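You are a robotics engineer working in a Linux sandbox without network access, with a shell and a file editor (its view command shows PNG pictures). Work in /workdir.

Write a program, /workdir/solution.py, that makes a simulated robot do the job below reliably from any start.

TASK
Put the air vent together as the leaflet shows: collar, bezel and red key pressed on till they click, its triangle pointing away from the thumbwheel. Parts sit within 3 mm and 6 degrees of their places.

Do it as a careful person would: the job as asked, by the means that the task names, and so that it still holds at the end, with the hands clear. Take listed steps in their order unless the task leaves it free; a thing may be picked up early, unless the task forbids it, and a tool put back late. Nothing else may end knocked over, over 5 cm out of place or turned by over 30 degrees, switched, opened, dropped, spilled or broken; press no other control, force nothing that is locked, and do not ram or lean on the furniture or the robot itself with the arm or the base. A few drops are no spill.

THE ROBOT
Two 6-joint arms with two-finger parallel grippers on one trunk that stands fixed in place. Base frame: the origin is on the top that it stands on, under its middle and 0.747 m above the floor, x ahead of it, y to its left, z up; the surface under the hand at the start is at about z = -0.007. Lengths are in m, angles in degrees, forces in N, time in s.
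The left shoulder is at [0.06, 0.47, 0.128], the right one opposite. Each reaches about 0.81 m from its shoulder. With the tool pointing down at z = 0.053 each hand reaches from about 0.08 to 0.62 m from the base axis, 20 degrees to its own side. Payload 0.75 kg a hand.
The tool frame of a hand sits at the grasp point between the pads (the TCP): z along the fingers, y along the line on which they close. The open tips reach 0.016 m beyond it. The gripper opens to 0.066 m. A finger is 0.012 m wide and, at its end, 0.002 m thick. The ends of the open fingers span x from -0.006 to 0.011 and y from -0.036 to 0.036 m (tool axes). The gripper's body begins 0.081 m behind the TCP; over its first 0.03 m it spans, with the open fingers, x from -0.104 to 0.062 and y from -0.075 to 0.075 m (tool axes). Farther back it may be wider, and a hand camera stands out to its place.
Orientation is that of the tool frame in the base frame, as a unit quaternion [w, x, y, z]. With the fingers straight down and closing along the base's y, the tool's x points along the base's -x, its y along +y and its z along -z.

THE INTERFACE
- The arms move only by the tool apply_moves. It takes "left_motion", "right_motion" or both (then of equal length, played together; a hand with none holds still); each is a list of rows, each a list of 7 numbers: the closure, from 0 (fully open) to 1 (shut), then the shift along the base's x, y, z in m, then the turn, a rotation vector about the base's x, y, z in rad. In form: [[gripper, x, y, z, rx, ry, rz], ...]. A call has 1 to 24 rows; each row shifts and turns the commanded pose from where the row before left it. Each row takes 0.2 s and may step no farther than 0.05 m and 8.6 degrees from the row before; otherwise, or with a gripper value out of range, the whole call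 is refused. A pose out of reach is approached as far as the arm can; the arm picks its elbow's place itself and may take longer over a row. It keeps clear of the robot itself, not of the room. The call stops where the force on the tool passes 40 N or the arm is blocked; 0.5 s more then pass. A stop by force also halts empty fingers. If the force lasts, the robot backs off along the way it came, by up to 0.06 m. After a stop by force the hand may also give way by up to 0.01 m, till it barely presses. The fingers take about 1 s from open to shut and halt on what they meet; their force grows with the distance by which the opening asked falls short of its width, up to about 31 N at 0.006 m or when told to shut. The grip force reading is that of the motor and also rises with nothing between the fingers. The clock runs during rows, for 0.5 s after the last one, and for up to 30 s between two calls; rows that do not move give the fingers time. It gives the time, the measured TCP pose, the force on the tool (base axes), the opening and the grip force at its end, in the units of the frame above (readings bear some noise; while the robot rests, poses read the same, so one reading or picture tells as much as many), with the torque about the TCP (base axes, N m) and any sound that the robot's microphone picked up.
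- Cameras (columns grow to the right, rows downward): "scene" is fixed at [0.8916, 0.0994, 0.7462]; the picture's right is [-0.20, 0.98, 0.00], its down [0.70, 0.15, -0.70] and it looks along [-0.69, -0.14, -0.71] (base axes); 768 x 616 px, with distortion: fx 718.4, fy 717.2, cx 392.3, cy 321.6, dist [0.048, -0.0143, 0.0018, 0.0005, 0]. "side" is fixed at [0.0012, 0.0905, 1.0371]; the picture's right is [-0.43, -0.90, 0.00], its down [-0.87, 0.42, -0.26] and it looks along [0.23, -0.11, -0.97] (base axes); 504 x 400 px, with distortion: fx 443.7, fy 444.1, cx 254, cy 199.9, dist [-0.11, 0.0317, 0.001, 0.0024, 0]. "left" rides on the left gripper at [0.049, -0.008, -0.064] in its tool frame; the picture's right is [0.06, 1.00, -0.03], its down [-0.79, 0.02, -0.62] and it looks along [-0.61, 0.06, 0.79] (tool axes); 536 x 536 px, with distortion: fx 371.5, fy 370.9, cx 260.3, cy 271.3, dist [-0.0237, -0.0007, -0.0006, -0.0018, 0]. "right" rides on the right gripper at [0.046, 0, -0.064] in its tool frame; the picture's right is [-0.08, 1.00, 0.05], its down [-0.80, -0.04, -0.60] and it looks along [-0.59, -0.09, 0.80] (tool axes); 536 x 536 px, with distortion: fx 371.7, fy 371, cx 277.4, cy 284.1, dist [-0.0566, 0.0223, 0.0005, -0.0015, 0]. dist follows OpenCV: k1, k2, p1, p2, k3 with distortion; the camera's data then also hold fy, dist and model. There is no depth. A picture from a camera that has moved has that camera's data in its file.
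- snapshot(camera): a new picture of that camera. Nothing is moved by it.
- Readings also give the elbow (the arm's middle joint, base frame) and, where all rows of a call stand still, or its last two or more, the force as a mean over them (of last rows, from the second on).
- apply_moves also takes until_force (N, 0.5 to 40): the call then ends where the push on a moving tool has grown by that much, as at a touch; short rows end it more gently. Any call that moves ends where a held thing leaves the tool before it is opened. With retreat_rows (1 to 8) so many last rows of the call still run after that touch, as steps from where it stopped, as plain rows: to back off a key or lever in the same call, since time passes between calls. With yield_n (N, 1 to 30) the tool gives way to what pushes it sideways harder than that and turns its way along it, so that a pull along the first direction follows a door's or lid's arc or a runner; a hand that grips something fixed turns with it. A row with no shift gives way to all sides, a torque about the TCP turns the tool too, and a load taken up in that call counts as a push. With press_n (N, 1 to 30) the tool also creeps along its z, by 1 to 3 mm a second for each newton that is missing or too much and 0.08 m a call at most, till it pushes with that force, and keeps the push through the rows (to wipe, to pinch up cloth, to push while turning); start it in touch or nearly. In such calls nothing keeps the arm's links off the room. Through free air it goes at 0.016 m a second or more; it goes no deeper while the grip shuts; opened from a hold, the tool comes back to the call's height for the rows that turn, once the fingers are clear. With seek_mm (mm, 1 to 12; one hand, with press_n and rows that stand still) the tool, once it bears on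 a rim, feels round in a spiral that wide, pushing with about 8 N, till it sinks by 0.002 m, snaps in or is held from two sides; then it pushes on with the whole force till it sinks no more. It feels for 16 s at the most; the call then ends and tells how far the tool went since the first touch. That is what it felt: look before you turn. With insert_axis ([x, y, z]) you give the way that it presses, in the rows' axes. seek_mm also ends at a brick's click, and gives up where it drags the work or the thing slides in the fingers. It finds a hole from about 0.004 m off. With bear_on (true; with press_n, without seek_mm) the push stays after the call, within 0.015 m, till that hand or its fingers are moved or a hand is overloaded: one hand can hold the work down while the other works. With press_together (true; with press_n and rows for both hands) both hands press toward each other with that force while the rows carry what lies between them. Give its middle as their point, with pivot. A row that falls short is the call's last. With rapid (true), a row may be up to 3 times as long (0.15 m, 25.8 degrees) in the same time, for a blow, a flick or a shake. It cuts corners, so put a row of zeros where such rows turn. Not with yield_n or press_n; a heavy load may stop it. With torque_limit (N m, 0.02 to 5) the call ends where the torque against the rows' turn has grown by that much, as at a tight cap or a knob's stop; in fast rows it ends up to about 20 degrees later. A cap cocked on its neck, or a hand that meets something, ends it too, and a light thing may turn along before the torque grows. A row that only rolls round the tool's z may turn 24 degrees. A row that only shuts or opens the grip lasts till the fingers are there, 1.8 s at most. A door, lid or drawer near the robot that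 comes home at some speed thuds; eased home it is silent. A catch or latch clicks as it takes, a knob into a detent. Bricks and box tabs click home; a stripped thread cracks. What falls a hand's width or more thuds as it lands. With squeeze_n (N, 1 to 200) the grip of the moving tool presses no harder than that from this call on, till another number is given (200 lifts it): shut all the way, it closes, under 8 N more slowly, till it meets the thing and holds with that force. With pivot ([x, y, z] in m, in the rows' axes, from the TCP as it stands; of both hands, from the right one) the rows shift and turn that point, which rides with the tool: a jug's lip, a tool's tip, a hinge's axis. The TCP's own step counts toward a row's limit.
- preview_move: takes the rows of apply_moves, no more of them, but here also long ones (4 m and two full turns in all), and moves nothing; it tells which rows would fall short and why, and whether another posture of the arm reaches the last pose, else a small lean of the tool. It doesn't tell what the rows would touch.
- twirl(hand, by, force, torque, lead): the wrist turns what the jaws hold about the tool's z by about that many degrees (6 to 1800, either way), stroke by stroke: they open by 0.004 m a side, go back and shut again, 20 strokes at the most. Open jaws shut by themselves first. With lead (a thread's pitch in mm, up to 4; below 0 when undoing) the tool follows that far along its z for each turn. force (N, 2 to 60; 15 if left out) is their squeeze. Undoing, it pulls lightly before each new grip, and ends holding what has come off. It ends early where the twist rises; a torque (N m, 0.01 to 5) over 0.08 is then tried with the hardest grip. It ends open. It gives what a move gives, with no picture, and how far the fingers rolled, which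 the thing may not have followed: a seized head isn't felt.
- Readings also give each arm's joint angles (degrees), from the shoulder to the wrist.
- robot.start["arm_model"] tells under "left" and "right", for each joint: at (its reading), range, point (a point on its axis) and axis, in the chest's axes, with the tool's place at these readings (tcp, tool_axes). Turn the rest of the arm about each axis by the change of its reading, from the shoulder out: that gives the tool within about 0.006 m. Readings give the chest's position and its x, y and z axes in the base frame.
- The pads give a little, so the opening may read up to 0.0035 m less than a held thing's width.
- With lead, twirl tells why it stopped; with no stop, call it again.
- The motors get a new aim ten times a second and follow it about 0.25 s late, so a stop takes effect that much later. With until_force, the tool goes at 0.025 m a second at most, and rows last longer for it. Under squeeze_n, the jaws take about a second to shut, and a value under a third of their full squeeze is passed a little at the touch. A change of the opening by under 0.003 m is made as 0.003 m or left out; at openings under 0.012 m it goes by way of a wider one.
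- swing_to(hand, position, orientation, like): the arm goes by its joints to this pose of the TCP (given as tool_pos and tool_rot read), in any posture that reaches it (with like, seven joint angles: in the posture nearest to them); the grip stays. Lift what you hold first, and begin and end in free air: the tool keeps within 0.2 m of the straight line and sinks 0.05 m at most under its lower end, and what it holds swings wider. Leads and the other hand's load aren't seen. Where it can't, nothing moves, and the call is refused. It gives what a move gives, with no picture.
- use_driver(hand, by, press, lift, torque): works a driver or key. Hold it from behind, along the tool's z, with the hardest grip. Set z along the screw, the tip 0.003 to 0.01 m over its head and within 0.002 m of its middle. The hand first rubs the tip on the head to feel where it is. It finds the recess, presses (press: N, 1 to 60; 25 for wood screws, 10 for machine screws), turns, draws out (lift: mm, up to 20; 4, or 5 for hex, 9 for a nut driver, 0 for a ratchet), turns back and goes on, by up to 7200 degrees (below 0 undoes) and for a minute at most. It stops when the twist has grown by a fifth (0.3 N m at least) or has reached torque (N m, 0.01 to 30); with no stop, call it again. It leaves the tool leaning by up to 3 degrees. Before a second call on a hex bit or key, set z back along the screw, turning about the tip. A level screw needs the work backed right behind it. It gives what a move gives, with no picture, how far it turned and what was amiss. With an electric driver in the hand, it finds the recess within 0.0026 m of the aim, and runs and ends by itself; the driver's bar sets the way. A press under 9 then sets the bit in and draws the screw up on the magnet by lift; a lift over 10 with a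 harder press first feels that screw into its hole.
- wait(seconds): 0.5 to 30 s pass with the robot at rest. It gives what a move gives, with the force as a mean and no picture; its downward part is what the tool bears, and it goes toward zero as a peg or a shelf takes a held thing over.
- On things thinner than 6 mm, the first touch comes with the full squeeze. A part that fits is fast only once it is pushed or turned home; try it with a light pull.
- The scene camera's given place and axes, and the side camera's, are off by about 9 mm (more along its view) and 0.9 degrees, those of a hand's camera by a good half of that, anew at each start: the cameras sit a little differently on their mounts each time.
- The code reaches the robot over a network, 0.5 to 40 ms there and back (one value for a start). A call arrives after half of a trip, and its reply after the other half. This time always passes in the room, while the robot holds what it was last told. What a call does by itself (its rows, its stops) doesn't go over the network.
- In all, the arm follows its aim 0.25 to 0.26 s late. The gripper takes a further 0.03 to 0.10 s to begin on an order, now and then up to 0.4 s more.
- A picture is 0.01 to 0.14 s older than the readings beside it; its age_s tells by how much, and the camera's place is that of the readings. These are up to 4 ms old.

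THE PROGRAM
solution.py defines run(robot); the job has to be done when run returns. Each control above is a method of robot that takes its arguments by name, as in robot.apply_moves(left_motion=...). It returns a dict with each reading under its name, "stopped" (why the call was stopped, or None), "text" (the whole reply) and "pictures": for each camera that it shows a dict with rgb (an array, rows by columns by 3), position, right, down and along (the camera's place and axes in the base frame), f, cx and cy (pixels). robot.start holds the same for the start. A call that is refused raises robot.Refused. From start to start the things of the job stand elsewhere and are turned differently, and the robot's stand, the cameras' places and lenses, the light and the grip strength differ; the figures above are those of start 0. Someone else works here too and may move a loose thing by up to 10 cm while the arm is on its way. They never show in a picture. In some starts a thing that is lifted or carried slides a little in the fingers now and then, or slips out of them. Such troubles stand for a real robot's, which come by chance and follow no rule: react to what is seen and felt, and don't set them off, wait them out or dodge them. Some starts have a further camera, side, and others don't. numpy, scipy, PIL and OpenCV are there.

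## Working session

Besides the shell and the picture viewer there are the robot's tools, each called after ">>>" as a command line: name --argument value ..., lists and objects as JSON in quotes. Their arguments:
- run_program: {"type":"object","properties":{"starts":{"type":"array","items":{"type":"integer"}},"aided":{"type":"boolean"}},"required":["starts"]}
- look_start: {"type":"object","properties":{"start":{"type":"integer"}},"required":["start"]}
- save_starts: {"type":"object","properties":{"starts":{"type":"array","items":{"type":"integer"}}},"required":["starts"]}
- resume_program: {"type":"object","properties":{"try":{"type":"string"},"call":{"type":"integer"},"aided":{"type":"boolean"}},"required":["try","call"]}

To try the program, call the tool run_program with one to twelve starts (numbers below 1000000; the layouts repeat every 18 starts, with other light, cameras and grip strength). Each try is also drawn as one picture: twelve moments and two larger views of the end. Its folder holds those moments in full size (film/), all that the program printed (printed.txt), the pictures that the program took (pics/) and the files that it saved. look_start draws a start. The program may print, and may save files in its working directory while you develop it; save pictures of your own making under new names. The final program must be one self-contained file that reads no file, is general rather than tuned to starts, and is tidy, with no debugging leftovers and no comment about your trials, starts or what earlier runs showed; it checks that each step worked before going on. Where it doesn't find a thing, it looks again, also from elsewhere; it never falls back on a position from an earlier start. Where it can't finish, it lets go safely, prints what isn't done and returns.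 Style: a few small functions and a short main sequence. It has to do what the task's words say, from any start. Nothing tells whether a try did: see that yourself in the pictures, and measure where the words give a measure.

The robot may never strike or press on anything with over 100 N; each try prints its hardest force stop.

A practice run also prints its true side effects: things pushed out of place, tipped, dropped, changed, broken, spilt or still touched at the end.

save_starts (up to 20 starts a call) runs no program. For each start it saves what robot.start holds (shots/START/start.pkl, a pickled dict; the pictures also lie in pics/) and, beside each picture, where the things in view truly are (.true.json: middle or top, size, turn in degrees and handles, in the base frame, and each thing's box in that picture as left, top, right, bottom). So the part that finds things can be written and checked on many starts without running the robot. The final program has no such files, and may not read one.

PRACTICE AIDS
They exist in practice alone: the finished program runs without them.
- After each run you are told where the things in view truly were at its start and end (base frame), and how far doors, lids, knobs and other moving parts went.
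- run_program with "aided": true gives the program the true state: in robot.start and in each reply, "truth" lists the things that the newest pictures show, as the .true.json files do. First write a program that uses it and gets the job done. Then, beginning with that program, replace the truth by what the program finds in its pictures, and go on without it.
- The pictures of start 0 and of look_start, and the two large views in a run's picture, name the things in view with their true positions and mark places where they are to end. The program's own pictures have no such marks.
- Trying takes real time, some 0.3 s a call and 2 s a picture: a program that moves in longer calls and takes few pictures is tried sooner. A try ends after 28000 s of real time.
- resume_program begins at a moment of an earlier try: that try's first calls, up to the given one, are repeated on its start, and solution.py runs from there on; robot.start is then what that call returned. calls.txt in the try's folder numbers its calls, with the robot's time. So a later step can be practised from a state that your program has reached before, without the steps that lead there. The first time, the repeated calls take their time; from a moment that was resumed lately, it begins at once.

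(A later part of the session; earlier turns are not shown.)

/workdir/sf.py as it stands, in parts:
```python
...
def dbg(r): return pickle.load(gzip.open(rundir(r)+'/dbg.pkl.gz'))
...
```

>>> run_program --starts '[0,2,4,7]' --aided true

```text
start 0: the program ran to its end; ended at 798 s after 866 calls; force stops 1, the hardest at 40 N; side effects: av bezel is still touched; picture: runs/011_start0/film.png
truly, at the start (base frame, m): short vane middle [0.292, 0.276, 0.014], turned 177.0 degrees; short vane middle [0.29, 0.244, 0.014], turned 177.0 degrees; short vane middle [0.288, 0.212, 0.014], turned 177.0 degrees; short vane middle [0.286, 0.18, 0.014], turned 177.0 degrees; short vane middle [0.284, 0.147, 0.014], turned 177.0 degrees; long slat middle [0.204, -0.237, 0.014], turned 77.0 degrees; tabbed slat middle [0.234, -0.244, 0.017], turned -103.0 degrees; long slat middle [0.175, -0.23, 0.014], turned 77.0 degrees; long slat middle [0.263, -0.251, 0.014], turned -103.0 degrees; thumbwheel middle [0.161, -0.095, 0.01], turned -39.0 degrees; vent collar middle [0.435, 0.183, 0.011], turned -102.0 degrees; vent bezel middle [0.432, -0.256, 0.002], turned -95.0 degrees; hazard key middle [0.49, -0.087, -0.001], turned 54.0 degrees; vane stand middle [0.288, 0.212, 0.007], turned -3.0 degrees; vent housing middle [0.297, -0.002, 0.019], turned -90.0 degrees; wheel stand middle [0.437, -0.008, 0.009], turned -134.0 degrees
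truly, at the end (base frame, m): short vane middle [0.296, -0.037, 0.031], turned 0.0 degrees; short vane middle [0.297, -0.01, 0.031], turned 179.0 degrees; short vane middle [0.297, 0.015, 0.031], turned 180.0 degrees; short vane middle [0.297, 0.042, 0.031], turned 179.0 degrees; short vane middle [0.297, 0.068, 0.031], turned 179.0 degrees; long slat middle [0.307, 0.016, 0.062], turned 89.0 degrees; tabbed slat middle [0.288, 0.016, 0.065], turned -90.0 degrees; long slat middle [0.324, 0.015, 0.062], turned 90.0 degrees; long slat middle [0.27, 0.016, 0.062], turned -90.0 degrees; thumbwheel middle [0.283, -0.075, 0.065], turned 89.0 degrees; vent collar middle [0.297, -0.002, 0.05], turned -91.0 degrees; vent bezel middle [0.297, -0.002, 0.074], turned -90.0 degrees; hazard key middle [0.49, -0.087, -0.001], turned 54.0 degrees; vent housing middle [0.297, -0.002, 0.019], turned -91.0 degrees; wheel stand middle [0.437, -0.008, 0.009], turned -134.0 degrees; vane stand middle [0.289, 0.212, 0.007], turned -3.0 degrees
own [-0.9  0.4  0.4 -0.2 -0.3  0.5] 2.4
328 ([0.297, -0.011, 0.03], 179.0, 0) 360
vane 25 miss [ 0.2 -0.  -0.6  0.5 -0.4 -0.1]
vane 11 miss [-0.8  0.1  0.2  0.1  0.3  0. ]
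vane 11 miss [-0.2 -0.6  1.3  0.   0.3 -0. ]
vane down [-0.  -0.   0.8 -0.8  0.2  0.6] 2.4
402 ([0.296, -0.038, 0.03], -1.0, 0) 420
collar 17 miss [-0.1  0.1  0.1 -0.1  0.6  0.3]
collar 9.5 miss [ 0.3  0.2  0.1 -0.1  0.3 -0. ]
collar down [ 0.2  0.8  2.   0.8  0.4 -0.1] 4.3
  press 0 [0. 0. 0. 0. 0. 0.] [-4.9, 12.7, 5.4] []
  press 6 [-0.1  0.  -0.3  0.1  0.1  0. ] [0.6, -1.6, 13.0] []
  press 12 [-0.  -0.3 -0.4 -0.2  0.2 -0. ] [3.4, -8.1, 22.6] []
  press 18 [-0.  -0.3 -0.4 -0.2  0.2 -0. ] [-1.2, 5.2, 21.2] []
  press 24 [-0.  -0.3 -0.4 -0.2  0.2 -0. ] [0.3, 1.1, 29.1] []
  press 30 [-0.2 -0.2 -0.5 -0.2  0.4 -0. ] [-5.2, 10.8, 31.0] []
collar pressed [ 0.2  0.9  2.1  1.2  0.4 -0.3] 4.3
472 ([0.297, -0.002, 0.051], -91.0, 0) 486
tabbed slat 24 miss [-0.4  0.1  1.   0.2 -0.3  0.3]
tabbed slat 9 miss [-0.9 -0.2  1.1 -0.   4.2  0.2]
tabbed slat down [-0.2 -0.1  9.6  0.7  5.2 -0. ] 7.0
539 ([0.288, 0.017, 0.072], -90.0, 6) 549
slat 24 miss [-0.1  0.6  2.1  0.3  1.  -0.1]
slat 9 miss [-0.3  0.4 -0.1 -0.1  0.1  0. ]
slat down [-1.7  0.1  1.4  0.2  0.6 -0.3] 2.4
604 ([0.27, 0.017, 0.062], -90.0, 0) 608
slat 24 miss [ 0.7 -0.1 -0.4  0.3  0.2  0.1]
slat 9 miss [ 0.6 -0.5 -0.4  0.   0.1  0.1]
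slat down [-0.9  0.   2.1  0.5  1.4 -0.1] 2.4
673 ([0.307, 0.016, 0.062], 89.0, 0) 668
slat 24 miss [ 1.1 -0.   0.2 -0.4 -0.3 -0.1]
slat 9 miss [ 0.5 -0.2  0.5  0.   0.2 -0.2]
slat down [-0.6 -0.3  1.6  0.6  1.5  0.1] 2.4
730 ([0.324, 0.016, 0.062], 90.0, 0) 718
thumbwheel 23 miss [ 0.3 -0.7 -0.1 -0.2 -0.3 -0.5]
thumbwheel 10.5 miss [-0.5  0.6  0.6 -0.   0.3  0.1]
thumbwheel down [-2.3 -0.8  5.7 -0.1  1.2  0.3] 11.1
795 ([0.283, -0.072, 0.069], 90.0, 18) 777
bezel 17 miss [ 2.4 -0.9  0.  -0.7 -1.5 -0.1]
bezel 9 miss [-1.6 -0.3  2.3  0.   0.2  0.3]
bezel down [-0.2  0.4  2.1 -0.   1.1  0.3] 4.1000000000000005
  press 0 [ 0.  -0.1  0.  -0.  -0.   0. ] [-8.6, -13.8, 3.1] []
  press 6 [ 0.  -0.3 -1.2 -0.2  0.2 -0. ] [4.3, 5.3, 14.7] []
  press 12 [ 0.  -0.3 -1.3 -0.1  0.2 -0. ] [3.2, 5.6, 19.5] []
  press 18 [ 0.  -0.4 -1.2 -0.1  0.2 -0. ] [0.9, 0.8, 25.1] []
  press 24 [ 0.1 -0.3 -1.3 -0.2  0.2 -0. ] [-8.6, -14.8, 23.6] []
TROUBLE the right arm stopped: stopped in row 3 (right hand): the force on the tool passed its limit at 40 N (the readings are from after the stop); the commanded pose is now the measured one

start 2: the program ran to its end; ended at 530 s after 516 calls; force stops 1, the hardest at 40 N; side effects: av collar is still touched; picture: runs/011_start2/film.png
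truly, at the start (base frame, m): short vane middle [0.249, 0.249, 0.016], turned 136.0 degrees; short vane middle [0.226, 0.226, 0.016], turned 136.0 degrees; short vane middle [0.203, 0.202, 0.016], turned 136.0 degrees; short vane middle [0.181, 0.179, 0.016], turned 136.0 degrees; short vane middle [0.158, 0.155, 0.016], turned 136.0 degrees; long slat middle [0.26, -0.362, 0.016], turned -113.0 degrees; tabbed slat middle [0.204, -0.339, 0.019], turned -113.0 degrees; long slat middle [0.175, -0.327, 0.016], turned 67.0 degrees; long slat middle [0.232, -0.351, 0.016], turned 67.0 degrees; thumbwheel middle [0.08, -0.183, 0.012], turned 102.0 degrees; vent collar middle [0.425, 0.129, 0.013], turned -96.0 degrees; vent bezel middle [0.403, -0.315, 0.004], turned 94.0 degrees; hazard key middle [0.387, -0.064, 0.001], turned 10.0 degrees; vane stand middle [0.203, 0.202, 0.008], turned -44.0 degrees; cleaner bottle middle [0.6, -0.62, 0.092], turned -99.0 degrees; vent housing middle [0.259, -0.055, 0.021], turned -94.0 degrees
truly, at the end (base frame, m): short vane middle [0.264, 0.016, 0.032], turned -3.0 degrees; short vane middle [0.261, -0.011, 0.032], turned -3.0 degrees; short vane middle [0.259, -0.036, 0.032], turned -4.0 degrees; short vane middle [0.258, -0.063, 0.032], turned -4.0 degrees; short vane middle [0.257, -0.09, 0.032], turned 177.0 degrees; long slat middle [0.26, -0.362, 0.016], turned -113.0 degrees; tabbed slat middle [0.204, -0.339, 0.019], turned -113.0 degrees; long slat middle [0.175, -0.327, 0.016], turned 67.0 degrees; long slat middle [0.232, -0.351, 0.016], turned 67.0 degrees; thumbwheel middle [0.08, -0.183, 0.012], turned 102.0 degrees; vent collar middle [0.259, -0.056, 0.059], turned -94.0 degrees; vent bezel middle [0.403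, -0.315, 0.004], turned 94.0 degrees; hazard key middle [0.387, -0.064, 0.001], turned 10.0 degrees; vent housing middle [0.259, -0.054, 0.021], turned -94.0 degrees; wheel stand middle [0.384, -0.145, 0.008], turned -59.0 degrees; slat stand middle [0.218, -0.345, 0.008], turned -113.0 degrees
stock 159 52 1.0176982594588189 -6.307842436487606
tab [39. 67.  0. 65.]
vane 25 miss [ 0.3  0.2 -0.2 -0.5 -0.2 -0.1]
vane 11 miss [-0.5 -0.2  0.5  0.   0.3  0.2]
vane 11 miss [ 0.2 -0.  -0.2  1.   0.  -0.2]
vane down [ 0.6  0.8  0.4  0.3 -0.3  0.1] 2.4
134 ([0.265, 0.015, 0.032], -4.0, 0) 238
vane 25 miss [-0.7 -0.  -1.4 -0.5  0.1 -0.1]
vane 11 miss [-0.1  0.7 -1.5 -0.3  0.2  0.1]
vane 11 miss [-0.9 -0.3  0.3 -0.1  0.1 -0.2]
vane down [ 0.4  0.1  1.1 -0.6 -0.   0.1] 2.4
213 ([0.262, -0.011, 0.032], -4.0, 0) 298
vane 25 miss [-0.  -0.5  0.9 -0.  -0.   0.1]
vane 11 miss [-0.1  0.6 -0.  -0.   0.4 -0.1]
vane 11 miss [-0.5  0.4 -0.3 -0.  -0.2 -0.1]
vane down [-0.1 -0.5  0.6 -0.3  0.5 -0.2] 2.4
287 ([0.259, -0.037, 0.032], -4.0, 0) 355
vane 25 miss [ 0.4 -0.2  0.4  0.2  0.4 -0.3]
vane 11 miss [ 0.8 -0.3  1.8  0.2  0.1  0.2]
vane 11 miss [ 0.7  0.2 -0.  -0.1  0.1 -0.1]
vane down [-1.1  0.8  1.4 -0.  -1.  -0.8] 2.4
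358 ([0.259, -0.064, 0.032], -4.0, 0) 417
vane 25 miss [-10.8  -2.4 -17.3  -0.2   3.1  -1.2]
vane 11 miss [-6.4 -1.4 -4.6 -0.1  1.6 -0.9]
vane 11 miss [ 2.  -0.1  0.9  0.2 -0.3 -0.1]
vane down [-0.4  0.2  0.3  0.2  0.1  0.2] 2.4
450 ([0.257, -0.09, 0.032], 177.0, 0) 498
collar 17 miss [-0.  -0.  -2.9 -0.5 -0.2  0.1]
collar 9.5 miss [-0.8 -0.1 -0.2 -0.2  0.1 -0.2]
collar down [ 0.2  0.3  6.2  0.6  3.1 -0.2] 4.4
  press 0 [0. 0. 0. 0. 0. 0.] [-2.1, 3.0, 16.9] []
  press 6 [ 0.1  0.1 -0.1 -0.1  0.2  0.2] [0.1, -4.8, 23.4] []
  press 12 [-0.1  0.2 -0.2  0.   0.3  0.2] [4.1, -15.1, 32.6] []
TROUBLE the left arm stopped: stopped in row 2 (left hand): the force on the tool passed its limit at 40 N (the readings are from after the stop); the commanded pose is now the measured one

start 4: the program ran to its end; ended at 482 s after 459 calls; force stops 0; side effects: av slat2 is still touched; picture: runs/011_start4/film.png
truly, at the start (base frame, m): short vane middle [0.184, -0.369, 0.01], turned 21.0 degrees; short vane middle [0.174, -0.341, 0.01], turned 21.0 degrees; short vane middle [0.163, -0.313, 0.01], turned -159.0 degrees; short vane middle [0.152, -0.285, 0.01], turned 21.0 degrees; short vane middle [0.142, -0.257, 0.01], turned -160.0 degrees; long slat middle [0.132, 0.228, 0.01], turned -87.0 degrees; tabbed slat middle [0.104, 0.227, 0.013], turned 93.0 degrees; long slat middle [0.16, 0.23, 0.01], turned -87.0 degrees; long slat middle [0.076, 0.225, 0.01], turned 93.0 degrees; thumbwheel middle [0.298, -0.016, 0.006], turned -46.0 degrees; vent collar middle [0.334, 0.241, 0.007], turned -102.0 degrees; vent bezel middle [0.372, -0.292, -0.001], turned 0.0 degrees; hazard key middle [0.06, -0.148, -0.004], turned 133.0 degrees; detailing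 brush middle [0.532, 0.398, 0.0], turned -94.0 degrees; vane stand middle [0.163, -0.313, 0.003], turned -159.0 degrees; cleaner bottle middle [0.507, -0.52, 0.083], turned -64.0 degrees
truly, at the end (base frame, m): short vane middle [0.208, 0.022, 0.025], turned 0.0 degrees; short vane middle [0.208, -0.002, 0.025], turned 0.0 degrees; short vane middle [0.207, -0.027, 0.025], turned 180.0 degrees; short vane middle [0.208, -0.051, 0.025], turned 0.0 degrees; short vane middle [0.207, -0.075, 0.025], turned 180.0 degrees; long slat middle [0.132, 0.228, 0.01], turned -87.0 degrees; tabbed slat middle [0.104, 0.227, 0.013], turned 93.0 degrees; long slat middle [0.16, 0.23, 0.01], turned -87.0 degrees; long slat middle [0.076, 0.225, 0.01], turned 93.0 degrees; thumbwheel middle [0.298, -0.016, 0.006], turned -46.0 degrees; vent collar middle [0.207, -0.042, 0.043], turned -90.0 degrees; vent bezel middle [0.372, -0.292, -0.001], turned 0.0 degrees; hazard key middle [0.06, -0.148, -0.004], turned 133.0 degrees; slat stand middle [0.118, 0.228, 0.003], turned 93.0 degrees; vane stand middle [0.163, -0.313, 0.003], turned -160.0 degrees; vent housing middle [0.207, -0.042, 0.014], turned -90.0 degrees
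stock 160 51 0.9337468337394255 -9.946923187863366
tab [72. 65.  0. 70.]
vane 25 miss [-0.5  0.4  0.3  0.3  0.3  0. ]
vane 11 miss [-0.2  0.2 -0.5 -0.2 -0.  -0.2]
vane 11 miss [ 0.6 -0.4  1.   0.5  0.3  0.1]
vane down [-0.1  0.9  0.7  1.   0.5 -0.4] 2.2
123 ([0.208, 0.023, 0.025], 0.0, 0) 229
vane 25 miss [ 0.4  0.4 -0.1  0.4 -0.  -0.2]
vane 11 miss [ 0.1 -0.3 -1.   0.2 -0.  -0.2]
vane 11 miss [-0.4 -0.5 -0.6  0.3  0.  -0.2]
vane down [ 0.2  0.7  1.1  1.5  0.3 -0.3] 2.2
194 ([0.208, -0.001, 0.025], 0.0, 0) 282
vane 25 miss [ 0.4 -0.   0.5  0.1 -0.1  0.2]
vane 11 miss [-0.2  0.3  0.5  0.2  0.1  0. ]
vane 11 miss [-0.2  0.  -0.9 -0.4  0.2 -0.4]
vane down [ 0.7 -0.4  1.1 -0.5 -0.  -0.6] 2.2
251 ([0.207, -0.026, 0.025], 179.0, 0) 326
vane 25 miss [ 0.1  0.3 -0.1 -0.2 -0.4  0.3]
vane 11 miss [ 0.3  0.3 -0.4 -0.2  0.3  0. ]
vane 11 miss [-0.1  0.2 -0.2  0.1  0.1 -0.4]
vane down [-0.1 -0.   0.1  0.2  0.3 -0.1] 2.2
307 ([0.208, -0.05, 0.025], 0.0, 0) 369
vane 25 miss [-0.7 -0.5  0.   0.1  0.1  0.1]
vane 11 miss [-0.2  0.3  0.7  0.1 -0.   0.1]
vane 11 miss [ 0.1  0.1 -0.2 -0.2  0.1 -0.5]
vane down [ 0.3 -0.7  0.5 -0.9 -0.1 -0.2] 2.2
362 ([0.207, -0.074, 0.025], 180.0, 0) 415
collar 17 miss [-0.4  0.2 -0.5  0.   0.   0.2]
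collar 9.5 miss [ 0.2 -0.6  0.1 -0.2  0.1  0.2]
collar down [ 2.5  0.9  7.6 -0.  -0.8  0. ] 3.7
  press 0 [0. 0. 0. 0. 0. 0.] [-1.6, 9.0, 22.3] []
  press 6 [-0.1  0.   0.  -0.   0.  -0. ] [1.1, -6.9, 30.2] []
  press 12 [-0.1 -0.9 -0.6 -0.2  0.  -0. ] [2.1, -11.4, 36.4] []
  press 18 [ -0.9   2.8 -14.    1.3   0.3  -0. ] [-2.1, 7.0, 28.0] []
  press 24 [ -1.    2.9 -14.    1.3   0.3  -0. ] [-0.9, 5.7, 33.2] []
  press 30 [ -1.1   3.  -14.    1.5   0.3  -0.2] [0.2, -4.2, 38.8] []
collar pressed [-5.   0.1 -0.1 -1.   1.7 -0.1] 3.7
442 ([0.207, -0.042, 0.043], -90.0, 0) 495
TROUBLE the fingers did not close on the tabbed slat

start 7: the program ran to its end; ended at 489 s after 470 calls; force stops 1, the hardest at 40 N; side effects: av collar is still touched; picture: runs/011_start7/film.png
truly, at the start (base frame, m): short vane middle [0.252, -0.205, 0.015], turned -167.0 degrees; short vane middle [0.259, -0.235, 0.015], turned -167.0 degrees; short vane middle [0.266, -0.266, 0.015], turned -167.0 degrees; short vane middle [0.273, -0.297, 0.015], turned -167.0 degrees; short vane middle [0.281, -0.327, 0.015], turned -167.0 degrees; long slat middle [0.08, 0.291, 0.015], turned 152.0 degrees; tabbed slat middle [0.052, 0.239, 0.018], turned 152.0 degrees; long slat middle [0.038, 0.213, 0.015], turned 152.0 degrees; long slat middle [0.066, 0.265, 0.015], turned 152.0 degrees; thumbwheel middle [0.153, 0.07, 0.01], turned -124.0 degrees; vent collar middle [0.339, 0.235, 0.011], turned -66.0 degrees; vent bezel middle [0.552, -0.217, 0.003], turned 4.0 degrees; hazard key middle [0.091, 0.025, 0.0], turned -72.0 degrees; wheel stand middle [0.417, 0.033, 0.007], turned -55.0 degrees; vent housing middle [0.241, 0.033, 0.019], turned -79.0 degrees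; vane stand middle [0.266, -0.266, 0.007], turned 13.0 degrees
truly, at the end (base frame, m): short vane middle [0.247, -0.001, 0.031], turned -169.0 degrees; short vane middle [0.243, 0.025, 0.031], turned -169.0 degrees; short vane middle [0.237, 0.05, 0.03], turned 11.0 degrees; short vane middle [0.232, 0.075, 0.031], turned 11.0 degrees; short vane middle [0.228, 0.1, 0.031], turned 12.0 degrees; long slat middle [0.08, 0.291, 0.015], turned 152.0 degrees; tabbed slat middle [0.052, 0.239, 0.018], turned 152.0 degrees; long slat middle [0.038, 0.213, 0.015], turned 152.0 degrees; long slat middle [0.066, 0.265, 0.015], turned 152.0 degrees; thumbwheel middle [0.153, 0.07, 0.01], turned -124.0 degrees; vent collar middle [0.242, 0.03, 0.056], turned -79.0 degrees; vent bezel middle [0.552, -0.217, 0.003], turned 4.0 degrees; hazard key middle [0.091, 0.025, 0.0], turned -72.0 degrees; vent housing middle [0.241, 0.033, 0.019], turned -79.0 degrees; wheel stand middle [0.417, 0.033, 0.007], turned -55.0 degrees; vane stand middle [0.266, -0.267, 0.007], turned 11.0 degrees
stock 155 52 0.9820000607924554 -5.612260247216816
tab [ 0. 79. 93. 39.]
vane 25 miss [-0.1 -0.1  0.6 -0.   0.4  0.2]
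vane 11 miss [-0.1  0.6  0.2 -0.5  0.1  0.1]
vane 11 miss [ 0.5  0.3  0.4 -0.4  0.2  0.1]
vane down [ 1.   0.3  2.7 -0.1  1.1  0.9] 2.4
123 ([0.228, 0.1, 0.031], 12.0, 0) 225
vane 25 miss [-0.  -1.1  1.6 -0.2 -0.1  0.2]
vane 11 miss [ 0.3 -0.7 -0.7 -0.2 -0.2 -0.1]
vane 11 miss [-0.4  0.2 -0.1 -0.4 -0.3  0.1]
vane down [-0.  -0.4 -0.2  0.2  0.2 -0.1] 2.4
211 ([0.233, 0.075, 0.031], 11.0, 0) 292
vane 25 miss [ 0.5  0.1  0.9 -0.1 -0.4  0. ]
vane 11 miss [-0.2  0.1  0.7  0.2 -0.1  0. ]
vane 11 miss [ 0.1 -0.3 -0.7 -0.7 -0.5 -0.2]
vane down [-0.5  0.6 -0.2  0.7 -0.2 -0. ] 2.4
284 ([0.237, 0.049, 0.031], 11.0, 0) 351
vane 25 miss [ 0.7 -0.4 -0.7  0.3 -0.4  0. ]
vane 11 miss [ 0.4  0.1 -0.4 -0.3 -0.3  0. ]
vane 11 miss [ 0.5  0.3 -0.4 -0.4 -0.3 -0.1]
vane down [ 0.2  0.1  0.2 -0.1 -0.   0. ] 2.4
352 ([0.243, 0.025, 0.031], -169.0, 0) 405
vane 25 miss [-0.3 -0.6 -0.8  0.  -0.2  0.2]
vane 11 miss [ 0.   0.4 -0.4  0.1 -0.3  0.1]
vane 11 miss [ 0.5  0.2 -0.4  0.1 -0.1 -0.2]
vane down [ 0.   0.1  1.8 -0.3  0.2 -0.3] 2.4
413 ([0.247, -0.001, 0.031], -169.0, 0) 454
collar 17 miss [ 0.3 -0.3 -0.4 -0.  -0.   0.1]
collar 9.5 miss [ 1.  -0.1  0.8 -0.  -0.5 -0.1]
collar down [ 2.  -0.4  7.6  0.8  3.5 -0. ] 4.0
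  press 0 [-0.   0.3  0.1 -0.   0.  -0. ] [0.4, -0.1, 21.4] []
  press 6 [-0.   0.3  0.1 -0.   0.  -0. ] [2.0, -8.0, 27.3] []
  press 12 [-0.1  0.3 -0.   0.  -0.  -0. ] [2.8, -10.5, 34.9] []
TROUBLE the left arm stopped: stopped in row 2 (left hand): the force on the tool passed its limit at 40 N (the readings are from after the stop); the commanded pose is now the measured one
```

```bash
cd /workdir && cat > t.py <<'E'
from sf import *
import re
for r in ('011_start0','011_start2','011_start4','011_start7'):
    D=dbg(r); print(r)
    keys=collections.Counter(k for m in D['moves'] for k in m[3]); print({k:v for k,v in keys.items() if v<len(D['moves'])})
    for n,name,k,o in D['moves']:
        L=[l for l in o['text'].split('\n') if not re.match(r'(time_s|left_|right_|chest)',l) and l.strip()]
        L=[l for l in L if not re.match(r'^done',l)]
        if L: print(n,L)
print(D['moves'][5][3]['text'])
E
python3 t.py | cut -c1-260 | awk '{k=$0; sub(/^[0-9]+ /,"",k); gsub(/[0-9.]+/,"#",k); if(c[k]++<4) print}' | head -60
```

```text
011_start0
{"right joints allow a turn about the tool's z of": 345, "left joints allow a turn about the tool's z of": 352, 'left_mean force': 36, 'right_mean force': 36, 'heard': 1, 'stops so far': 1, 'stopped in row 3 (right hand)': 1}
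1 ["right joints allow a turn about the tool's z of: [170.0, -170.0]"]
2 ["left joints allow a turn about the tool's z of: [170.0, -170.0]"]
4 ["left joints allow a turn about the tool's z of: [170.0, -170.0]"]
6 ["left joints allow a turn about the tool's z of: [170.0, -170.0]"]
8 ["left joints allow a turn about the tool's z of: [170.0, -170.0]"]
10 ["right joints allow a turn about the tool's z of: [170.0, -170.0]"]
12 ["right joints allow a turn about the tool's z of: [170.0, -170.0]"]
14 ["right joints allow a turn about the tool's z of: [170.0, -170.0]"]
522 ["right joints allow a turn about the tool's z of: [200.0, -150.0]", 'heard: snap']
866 ["right joints allow a turn about the tool's z of: [200.0, -140.0]", 'stops so far: 1, the hardest at 40 N', 'stopped in row 3 (right hand): the force on the tool passed its limit at 40 N (the readings are from after the stop); the commanded pose is now th
011_start2
{"right joints allow a turn about the tool's z of": 27, "left joints allow a turn about the tool's z of": 389, 'left_mean force': 17, 'right_mean force': 17, 'stops so far': 1, 'stopped in row 2 (left hand)': 1}
516 ["left joints allow a turn about the tool's z of: [150.0, -190.0]", 'stops so far: 1, the hardest at 40 N', 'stopped in row 2 (left hand): the force on the tool passed its limit at 40 N (the readings are from after the stop); the commanded pose is now the 
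011_start4
{"right joints allow a turn about the tool's z of": 251, "left joints allow a turn about the tool's z of": 104, 'left_mean force': 20, 'right_mean force': 20}
011_start7
{"right joints allow a turn about the tool's z of": 300, "left joints allow a turn about the tool's z of": 70, 'left_mean force': 15, 'right_mean force': 15, 'stops so far': 1, 'stopped in row 2 (left hand)': 1}
470 ["left joints allow a turn about the tool's z of: [170.0, -180.0]", 'stops so far: 1, the hardest at 40 N', 'stopped in row 2 (left hand): the force on the tool passed its limit at 40 N (the readings are from after the stop); the commanded pose is now the 
time_s: 12.4
left_tool_pos: [0.2579, 0.3741, 0.2806]
left_tool_rot: [-0.127, 0.222, 0.966, 0.028]
left_force: [8.7, -4.4, 5.7]
left_wrist_torque: [0.03, -0.13, 0.0]
left_gripper_width: 0.066
left_grip_force: 0.0
left_joint angles: [25.8, -16.0, 0.0, 98.2, 0.0, 112.8, -0.1]
left_elbow: [0.0369, 0.481, 0.433]
right_tool_pos: [0.0508, -0.2194, 0.278]
right_tool_rot: [0.095, 0.714, -0.687, 0.096]
right_force: [0.5, -8.7, -4.9]
right_wrist_torque: [-0.26, -0.03, 0.04]
right_gripper_width: 0.066
right_grip_force: 0.1
right_joint angles: [92.0, -10.0, 0.0, 93.0, 0.1, 112.6, -0.2]
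right_elbow: [0.0602, -0.4639, 0.4341]
right joints allow a turn about the tool's z of: [170.0, -170.0]
chest position: [0.0, -0.0, 0.1281]
chest axes: [[1.0, 0.0, 0.0], [0.0, 1.0, 0.0], [0.0, 0.0, 1.0]]
```

View /workdir/runs/011_start0/film.png

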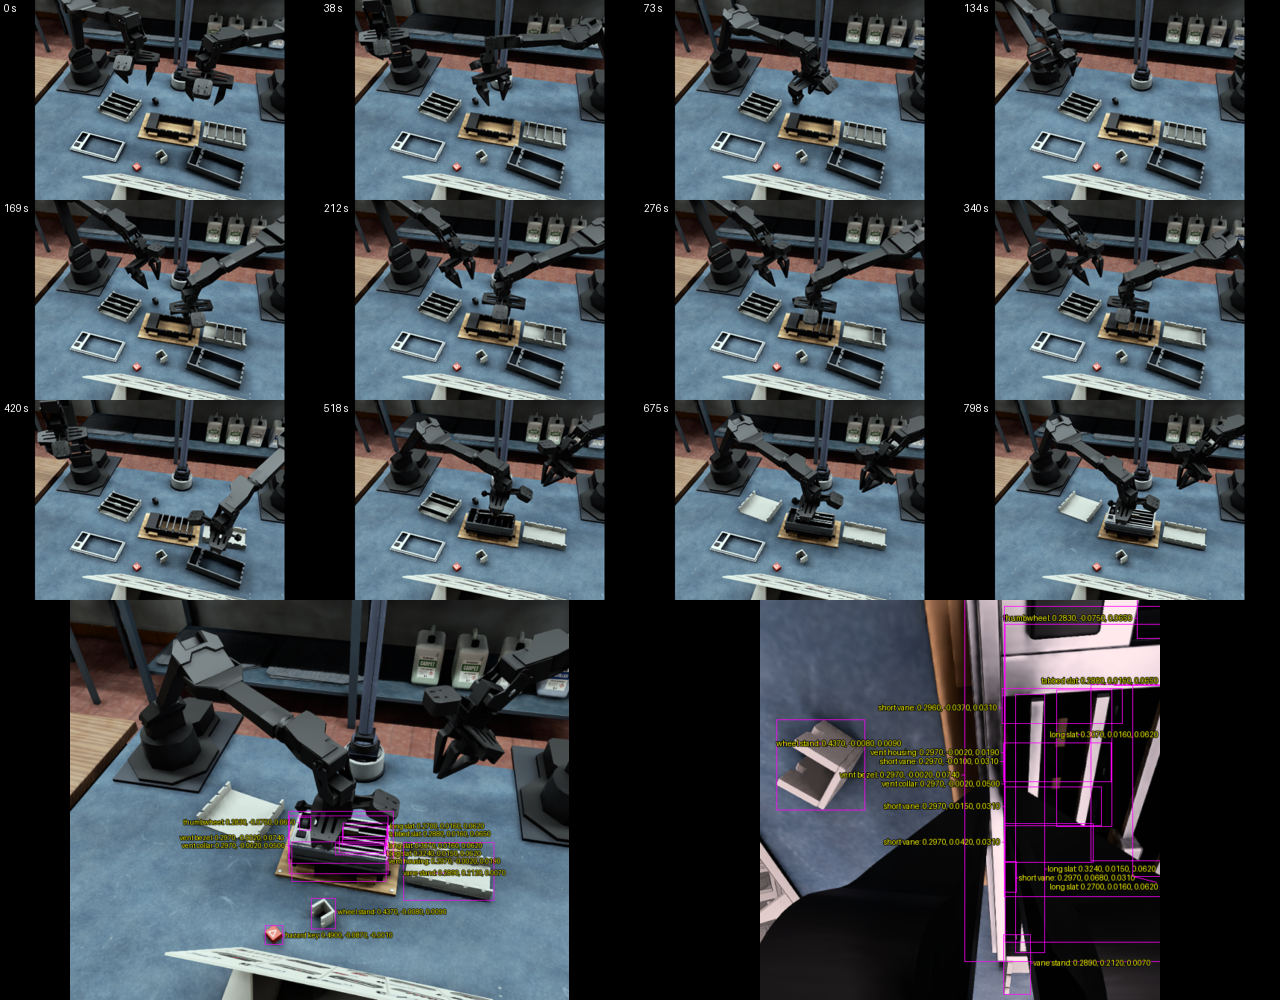

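```bash
cd /workdir && cat > lg.py <<'E'
# lg.py RUN from to [name filter]: move log and truth
from sf import *
r=sys.argv[1]; D=dbg(r); a,b=int(sys.argv[2]),int(sys.argv[3]); M={m[0]:m for m in D['moves']}
for n in range(a,b+1):
    if n in M:
        _,name,k,o=M[n]
        for s in ('left','right'):
            if s+'_motion' in k:
                rows=np.array(k[s+'_motion']); print(n,s[0],len(rows),np.round(rows[:,1:].sum(0)*[1000,1000,1000,57,57,57],1),np.array(o[s+'_tool_pos'])*1000,o[s+'_force'],round(o[s+'_gripper_width']*1000,1),o.get('heard',''),(o['stopped'] or '')[:60])
    elif n in D['truth'] and len(sys.argv)>4:
        print(n,[(t['name'],t['centre'],t['yaw'],t['tilt'],t['foot_top_z']) for t in D['truth'][n] if any(w in t['name'] for w in sys.argv[4:])])
E
python3 lg.py 011_start0 440 472 collar; python3 lg.py 011_start0 508 539 collar tabbed;  python3 sf.py 011_start0 | awk '$2>425 && $2<540'
```

```text
440 l 1 [-0.8  1.7  8.1 -1.4 -0.6 -0.4] [257.4 -11.7  80.7] [9.5, -19.7, -2.0] 4.3  
441 l 1 [-0.   0.   1.4 -0.2 -0.1 -0.1] [257.2 -11.   81.9] [7.6, -19.5, -1.1] 4.3  
442 l 1 [ 1.2 -3.   5.5 -0.7 -0.3  0.1] [257.5 -11.7  83.6] [0.3, -2.0, -6.9] 4.3  
443 l 1 [ -1.2   2.9 -14.8   1.1   0.5   0. ] [257.6 -12.4  80.1] [2.5, -6.9, -0.9] 4.3  
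444 l 1 [-0.2  0.6 -9.8  0.8  0.2 -0. ] [258.  -13.5  79.1] [-0.5, 2.0, 2.5] 4.3  
445 l 1 [ 0.   0.2  5.4 -0.6 -0.3 -0. ] [257.6 -12.   76.3] [3.8, -9.9, 1.6] 4.3  
446 [('vent collar', [0.296, -0.003, 0.058], -91.0, 1, [0.039, 0.078])]
447 [('vent collar', [0.296, -0.003, 0.058], -91.0, 1, [0.039, 0.078])]
448 l 1 [ 0.  -0.  -4.9 -0.2 -0.1  0. ] [257.5 -12.   74.1] [3.1, -8.9, 1.5] 4.3  
449 l 1 [ 0.   0.1 -5.7 -0.2 -0.1  0. ] [257.9 -11.4  69.8] [5.2, -10.8, 6.6] 4.3  
450 l 1 [-0.8  0.3 -7.5  0.6  0.6  0.2] [258.  -11.9  68.6] [4.0, -10.3, 10.6] 4.3  
451 l 1 [ 0.8 -2.3  3.8 -0.3 -0.1 -0. ] [258.  -12.   69.9] [-3.3, 7.0, 2.2] 4.3  
452 l 1 [-0.7  1.3 -3.4  0.4  0.2 -0.3] [258.4 -12.   69.4] [1.6, -2.7, 6.6] 4.3  
453 l 1 [-1.   0.6 -1.   0.5 -0.3 -0.1] [258.2 -11.6  69.2] [2.3, -5.8, 11.6] 4.3  
454 l 1 [-0.  -0.7 -0.9 -0.2 -0.1 -0.1] [258.1 -11.6  69. ] [1.4, -0.4, 9.4] 4.3  
455 l 1 [ 0.6 -1.1  1.4 -0.2  0.3 -0.1] [258.1 -11.6  69. ] [-4.8, 12.6, 5.8] 4.3  
456 [('vent collar', [0.297, -0.003, 0.051], -91.0, 1, [0.032, 0.07])]
457 [('vent collar', [0.297, -0.003, 0.051], -91.0, 1, [0.032, 0.07])]
458 l 3 [0. 0. 0. 0. 0. 0.] [258.1 -11.6  69. ] [-4.9, 12.7, 5.4] 4.3  
459 l 3 [-1.5  2.7 -8.5  1.1  0.5  0. ] [258.  -11.6  68.7] [0.6, -1.6, 13.0] 4.3  
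460 l 3 [-1.5  2.9 -8.5  1.1  0.5  0. ] [258.1 -11.9  68.6] [3.4, -8.1, 22.6] 4.3  
461 l 3 [-1.6  3.  -8.4  1.1  0.5  0. ] [258.1 -11.9  68.6] [-1.2, 5.2, 21.2] 4.3  
462 l 3 [-1.7  3.1 -8.3  1.1  0.5  0. ] [258.1 -11.9  68.6] [0.3, 1.1, 29.1] 4.3  
463 l 3 [-1.7  3.2 -8.2  1.1  0.5  0. ] [257.9 -11.8  68.5] [-5.2, 10.8, 31.0] 4.3  
464 l 3 [  8.  -14.9  41.8  -5.3  -2.7  -0.1] [258.  -11.9  68.7] [-0.7, 3.3, 6.2] 4.3  
465 [('vent collar', [0.297, -0.003, 0.051], -91.0, 1, [0.032, 0.071])]
466 [('vent collar', [0.297, -0.003, 0.051], -91.0, 1, [0.032, 0.071])]
467 l 2 [0. 0. 0. 0. 0. 0.] [257.3 -11.8  67.4] [-1.3, 4.7, 2.3] 14.3  
468 l 1 [ 0.4 -1.  16.9 -1.5 -0.3  0. ] [256.3 -11.4  68.9] [-0.9, 2.3, -4.6] 14.3  
469 l 1 [ 0.8  0.2  5.7 -0.  -0.3  0.2] [256.  -10.9  69.7] [0.6, -3.5, -6.2] 14.3  
470 l 1 [ 0.4 -0.1  7.2 -0.2 -0.2  0.1] [257.2 -11.2  77.9] [1.9, -5.4, -4.7] 14.3  
471 l 1 [-0.6 -0.2  5.7 -0.1  0.1  0.1] [257.4 -11.3  83. ] [0.6, -2.7, -7.4] 14.3  
472 [('vent collar', [0.297, -0.002, 0.051], -91.0, 0, [0.033, 0.07])]
508 r 1 [-0.7 -1.6 -8.1 -0.6  0.3 -0. ] [292.1   8.9 101. ] [-7.8, -14.9, 0.6] 7.0  
509 r 1 [ 0.3 -0.8 -2.1 -0.2  0.   0. ] [292.    9.   99.4] [4.0, 8.6, 7.4] 7.0  
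510 r 1 [ 0.  -0.3  5.   0.5 -0.3  0. ] [292.1   8.9  98.8] [5.4, 11.1, 4.6] 7.0  
511 r 1 [-0.2 -0.6 -1.2 -0.1  0.1  0. ] [291.8   7.4  95.5] [9.1, 15.7, 5.4] 7.0  
512 [('tabbed slat', [0.287, 0.016, 0.073], -90.0, 5, [0.05, 0.097]), ('vent collar', [0.297, -0.002, 0.051], -91.0, 1, [0.032, 0.071])]
513 [('tabbed slat', [0.287, 0.016, 0.073], -90.0, 5, [0.05, 0.097]), ('vent collar', [0.297, -0.002, 0.051], -91.0, 1, [0.032, 0.071])]
514 r 1 [-0.2  2.6 -2.8 -4.3  0.2 -0.1] [292.1   8.1  99.4] [-7.2, -14.5, 1.8] 7.0  
515 r 1 [ 0.8 -0.4 -1.9 -0.2  0.3  0. ] [292.1   8.   99. ] [-8.1, -15.5, 1.1] 7.0  
516 r 1 [ 0.   0.  -1.7 -0.2  0.1  0. ] [292.4   8.1  97.1] [-7.5, -15.8, 3.4] 7.0  
517 r 1 [-0.5 -0.7 -3.1 -0.3  0.1 -0.3] [292.4   8.2  96.9] [-6.4, -14.0, 5.7] 7.0  
518 r 1 [-0.1 -0.  -0.9 -0.1  0.1  0.2] [292.4   8.2  96.9] [-2.7, -7.6, 7.5] 7.0  
519 r 1 [-0.1 -0.  -0.9 -0.1  0.1 -0. ] [292.4   8.2  96.9] [-3.4, -7.7, 7.2] 7.0  
520 r 1 [-0.1 -0.  -0.9 -0.1  0.1 -0.1] [292.8   8.5  95.5] [-1.0, -1.2, 9.9] 7.0  
521 r 1 [-0.1 -0.3  0.   0.5 -0.2 -0. ] [292.8   8.5  95.5] [-0.8, -3.2, 9.5] 7.0  
522 r 1 [ -1.2  -0.5 -13.1  -0.8   0.6  -0. ] [292.7   8.2  94.4] [2.8, 6.0, 23.1] 7.0 snap 
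523 r 1 [-0.6  0.1 -3.3 -0.4 -0.3  0.2] [292.7   8.2  94.4] [-3.7, -7.6, 21.4] 7.0  
524 r 1 [ 0.4  1.4 -1.3  0.1 -0.1  0.1] [292.9   8.3  94.4] [-2.9, -6.9, 25.4] 7.0  
525 r 1 [-0.7 -1.7 -3.7 -0.2  0.6 -0.2] [292.8   8.4  94.4] [-1.5, -4.1, 27.3] 7.0  
526 r 1 [-0.2  0.  -1.   0.   0.  -0. ] [292.9   8.4  94.3] [4.0, 6.4, 31.8] 7.0  
527 r 1 [-0.2  0.  -0.6  0.   0.1 -0. ] [292.9   8.5  94.3] [3.9, 6.9, 31.9] 7.0  
528 r 1 [-0.2 -0.  -0.7  0.   0.1 -0. ] [292.9   8.5  94.3] [4.9, 7.1, 33.2] 7.0  
529 [('tabbed slat', [0.288, 0.017, 0.072], -90.0, 6, [0.048, 0.097]), ('vent collar', [0.297, -0.001, 0.05], -90.0, 0, [0.032, 0.068])]
530 [('tabbed slat', [0.288, 0.017, 0.072], -90.0, 6, [0.048, 0.097]), ('vent collar', [0.297, -0.001, 0.05], -90.0, 0, [0.032, 0.068])]
531 r 2 [0. 0. 0. 0. 0. 0.] [289.6   5.9  64.7] [1.3, 1.7, 4.5] 17.0  
532 r 1 [-1.2 -0.2 -5.7 -0.6  0.3  0.1] [289.1   6.9  61.4] [-2.7, -7.7, 4.2] 17.0  
533 r 1 [ 1.   0.  14.1  0.6 -0.6  0. ] [287.8   4.1  64. ] [-5.8, -11.0, -2.6] 17.0  
534 r 1 [ 0.7  0.6  8.4  0.4 -0.3 -0. ] [288.5   4.3  68.9] [-1.9, -6.4, -4.8] 17.0  
535 r 1 [ 0.4  0.5  8.3  0.4 -0.2 -0. ] [289.7   5.   72.1] [0.8, -0.1, -5.0] 17.0  
536 r 1 [-1.   0.7  4.3  0.5  0.2 -0. ] [288.9   5.3  73.6] [1.8, 2.7, -6.9] 17.0  
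537 r 1 [ 1.2 -0.3  3.7  0.1 -0.5  0. ] [288.9   5.9  77.9] [2.0, 3.5, -5.7] 17.0  
538 r 1 [-0.1 -0.8 -0.2 -0.1 -0.   0.3] [288.7   6.1  79.4] [6.7, 13.9, -2.8] 17.0  
539 [('tabbed slat', [0.288, 0.017, 0.072], -90.0, 6, [0.048, 0.097]), ('vent collar', [0.297, -0.001, 0.05], -90.0, 0, [0.032, 0.068])]
108 429 [428] housing 0.65 305 [-0.15 -0.19  0.94 -0.6  -0.05  0.06]
109 429 [429]  0.84 385 [ 1.35  0.72 -0.27  0.37  0.25  0.47]
110 429 [428, 429] collar 0.72 419 [-0.27  2.85  1.78  0.26  0.27 -0.06]
111 439 [438] housing 0.58 228 [ 0.08 -0.67 -0.24 -0.4  -0.13 -0.2 ]
112 439 [439]  0.76 392 [1.21 0.88 0.16 0.43 0.56 0.56]
113 439 [438, 439] collar 0.67 441 [-0.06 -0.11 -0.14  0.12  0.12  0.06]
114 447 [446] housing 0.57 209 [ 0.03 -0.3  -0.59 -0.39 -0.13 -0.1 ]
115 447 [447]  0.83 368 [1.19 1.11 0.61 0.63 0.58 0.64]
116 447 [446, 447] collar 0.68 444 [-0.02 -0.05 -0.14 -0.13  0.07  0.02]
117 457 [456] housing 0.58 173 [-0.15  0.25  0.2  -0.21 -0.22  0.15]
118 457 [457]  0.86 355 [1.38 0.88 0.35 0.84 0.74 0.5 ]
119 457 [456, 457] collar 0.64 413 [-0.16  0.04 -0.26  0.45 -0.73 -0.15]
120 466 [465] housing 0.58 172 [ 0.06 -0.56  0.04 -0.23 -0.2   0.14]
121 466 [466]  0.85 348 [1.42 1.45 0.01 0.91 0.81 0.33]
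122 466 [465, 466] collar 0.64 397 [ 0.33 -0.05  0.82  0.   -1.06 -0.05]
123 475 [475] slat stand 0.71 308 [-0.22  0.27 -0.27 -0.07 -0.01 -0.09]
124 479 [479] slat stand 0.68 271 [-0.47 -0.27  0.53 -0.24  0.3  -0.16]
125 492 [491] housing 0.57 476 [-0.    0.54  1.54  0.8   1.1   0.49]
126 492 [492]  0.79 420 [ 0.1   1.61 -0.59  0.64  0.78 -0.05]
127 492 [491, 492] tabbed slat 0.71 111 [ 0.13  0.13 -0.77 -0.92 -0.07 -0.08]
128 500 [499] housing 0.56 443 [-0.44  0.96 -0.63  0.85  0.05 -0.13]
129 500 [500]  0.78 414 [0.68 1.8  0.21 0.03 0.8  0.18]
130 500 [499, 500] tabbed slat 0.70 141 [-0.09  0.19  0.15  0.68 -0.17  0.15]
131 513 [512] housing 0.48 422 [ 0.1  -0.15 -0.36  0.3   0.08 -0.18]
132 513 [513]  0.72 454 [ 0.82  1.49 -0.07 -0.62  0.44  0.33]
133 513 [512, 513] tabbed slat 0.72 150 [-0.01  0.37  1.17  4.17  0.09 -0.02]
134 530 [529] housing 0.57 435 [ 0.7   0.88 -0.13 -0.23  0.26  0.16]
135 530 [530]  0.74 444 [ 0.27  0.65 -0.33 -0.59  0.48  0.09]
136 530 [529, 530] tabbed slat 0.76 147 [-0.03  0.55  0.83  4.13 -0.07  0.19]
```

```bash
cd /workdir && python3 lg.py 011_start0 489 508 collar tabbed; Z=1.4 python3 sf.py 011_start0 128 129 130
```

```text
489 r 16 [ 50.9 256.2  61.3  -0.9  -0.6  13.4] [289.8  10.4 130.8] [0.4, 3.3, 4.6] 7.0  
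490 l 9 [ -39.8 -191.5  -74.2  -29.7  -30.4  -35.3] [210.1 179.8 206.8] [5.5, -7.2, 3.1] 14.3  
491 [('tabbed slat', [0.286, 0.018, 0.108], -91.0, 2, [0.091, 0.126]), ('vent collar', [0.297, -0.002, 0.051], -91.0, 0, [0.033, 0.07])]
492 [('tabbed slat', [0.286, 0.018, 0.108], -91.0, 2, [0.091, 0.126]), ('vent collar', [0.297, -0.002, 0.051], -91.0, 0, [0.033, 0.07])]
493 r 1 [ 1.  -0.7  7.3  1.1  0.1  0.1] [289.1  10.4 125. ] [8.5, 18.8, 2.7] 7.0  
494 r 1 [ 1.1 -0.7 -4.5  0.3  0.3  0.2] [290.6  10.  121.6] [7.9, 18.3, 4.1] 7.0  
495 r 1 [ 0.7 -0.8 -5.1  0.3  0.4  0.2] [290.7   8.  112. ] [11.0, 22.6, 0.8] 7.0  
496 r 1 [ 0.8 -0.2 -3.2  0.5  0.4  0.1] [291.8   6.9 109.2] [10.1, 22.0, 1.7] 7.0  
497 r 1 [-0.5  2.4 -1.1 -0.1  0.1  0. ] [291.8   7.  109.2] [0.6, -0.4, -4.0] 7.0  
498 r 1 [ 0.   0.4  0.9  0.1 -0.   0. ] [291.8   8.1 111.9] [-4.0, -6.2, -4.6] 7.0  
499 [('tabbed slat', [0.287, 0.015, 0.089], -90.0, 1, [0.072, 0.107]), ('vent collar', [0.297, -0.002, 0.051], -91.0, 0, [0.033, 0.07])]
500 [('tabbed slat', [0.287, 0.015, 0.089], -90.0, 1, [0.072, 0.107]), ('vent collar', [0.297, -0.002, 0.051], -91.0, 0, [0.033, 0.07])]
501 r 1 [ 0.5 -2.5  1.3  0.5  0.2 -0.3] [292.8   7.7 109.6] [11.0, 22.0, 1.6] 7.0  
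502 r 1 [-2.3  0.   0.5 -0.4 -0.3  0.4] [293.    6.3 109.7] [11.5, 22.9, 1.0] 7.0  
503 r 1 [-0.5  3.  -1.5  0.2  0.3 -0.3] [291.5   6.8 110.1] [-2.1, -2.8, -4.9] 7.0  
504 r 1 [ 2.1  0.1  0.3  0.2 -0.3  0.1] [292.    8.  111.9] [1.3, 3.8, -2.9] 7.0  
505 r 1 [-1.1 -2.2 -1.6 -0.6  0.3  0. ] [291.8   7.8 111.2] [7.7, 17.7, 2.6] 7.0  
506 r 1 [ 0.   0.1 -7.8  0.1 -0.  -0. ] [291.4   6.7 103.1] [6.4, 13.5, 0.1] 7.0  
507 r 1 [ 0.8  1.6 -8.2 -0.3  0.2 -0.1] [291.8   7.9 102.8] [-3.0, -7.3, 0.0] 7.0  
508 r 1 [-0.7 -1.6 -8.1 -0.6  0.3 -0. ] [292.1   8.9 101. ] [-7.8, -14.9, 0.6] 7.0  
```

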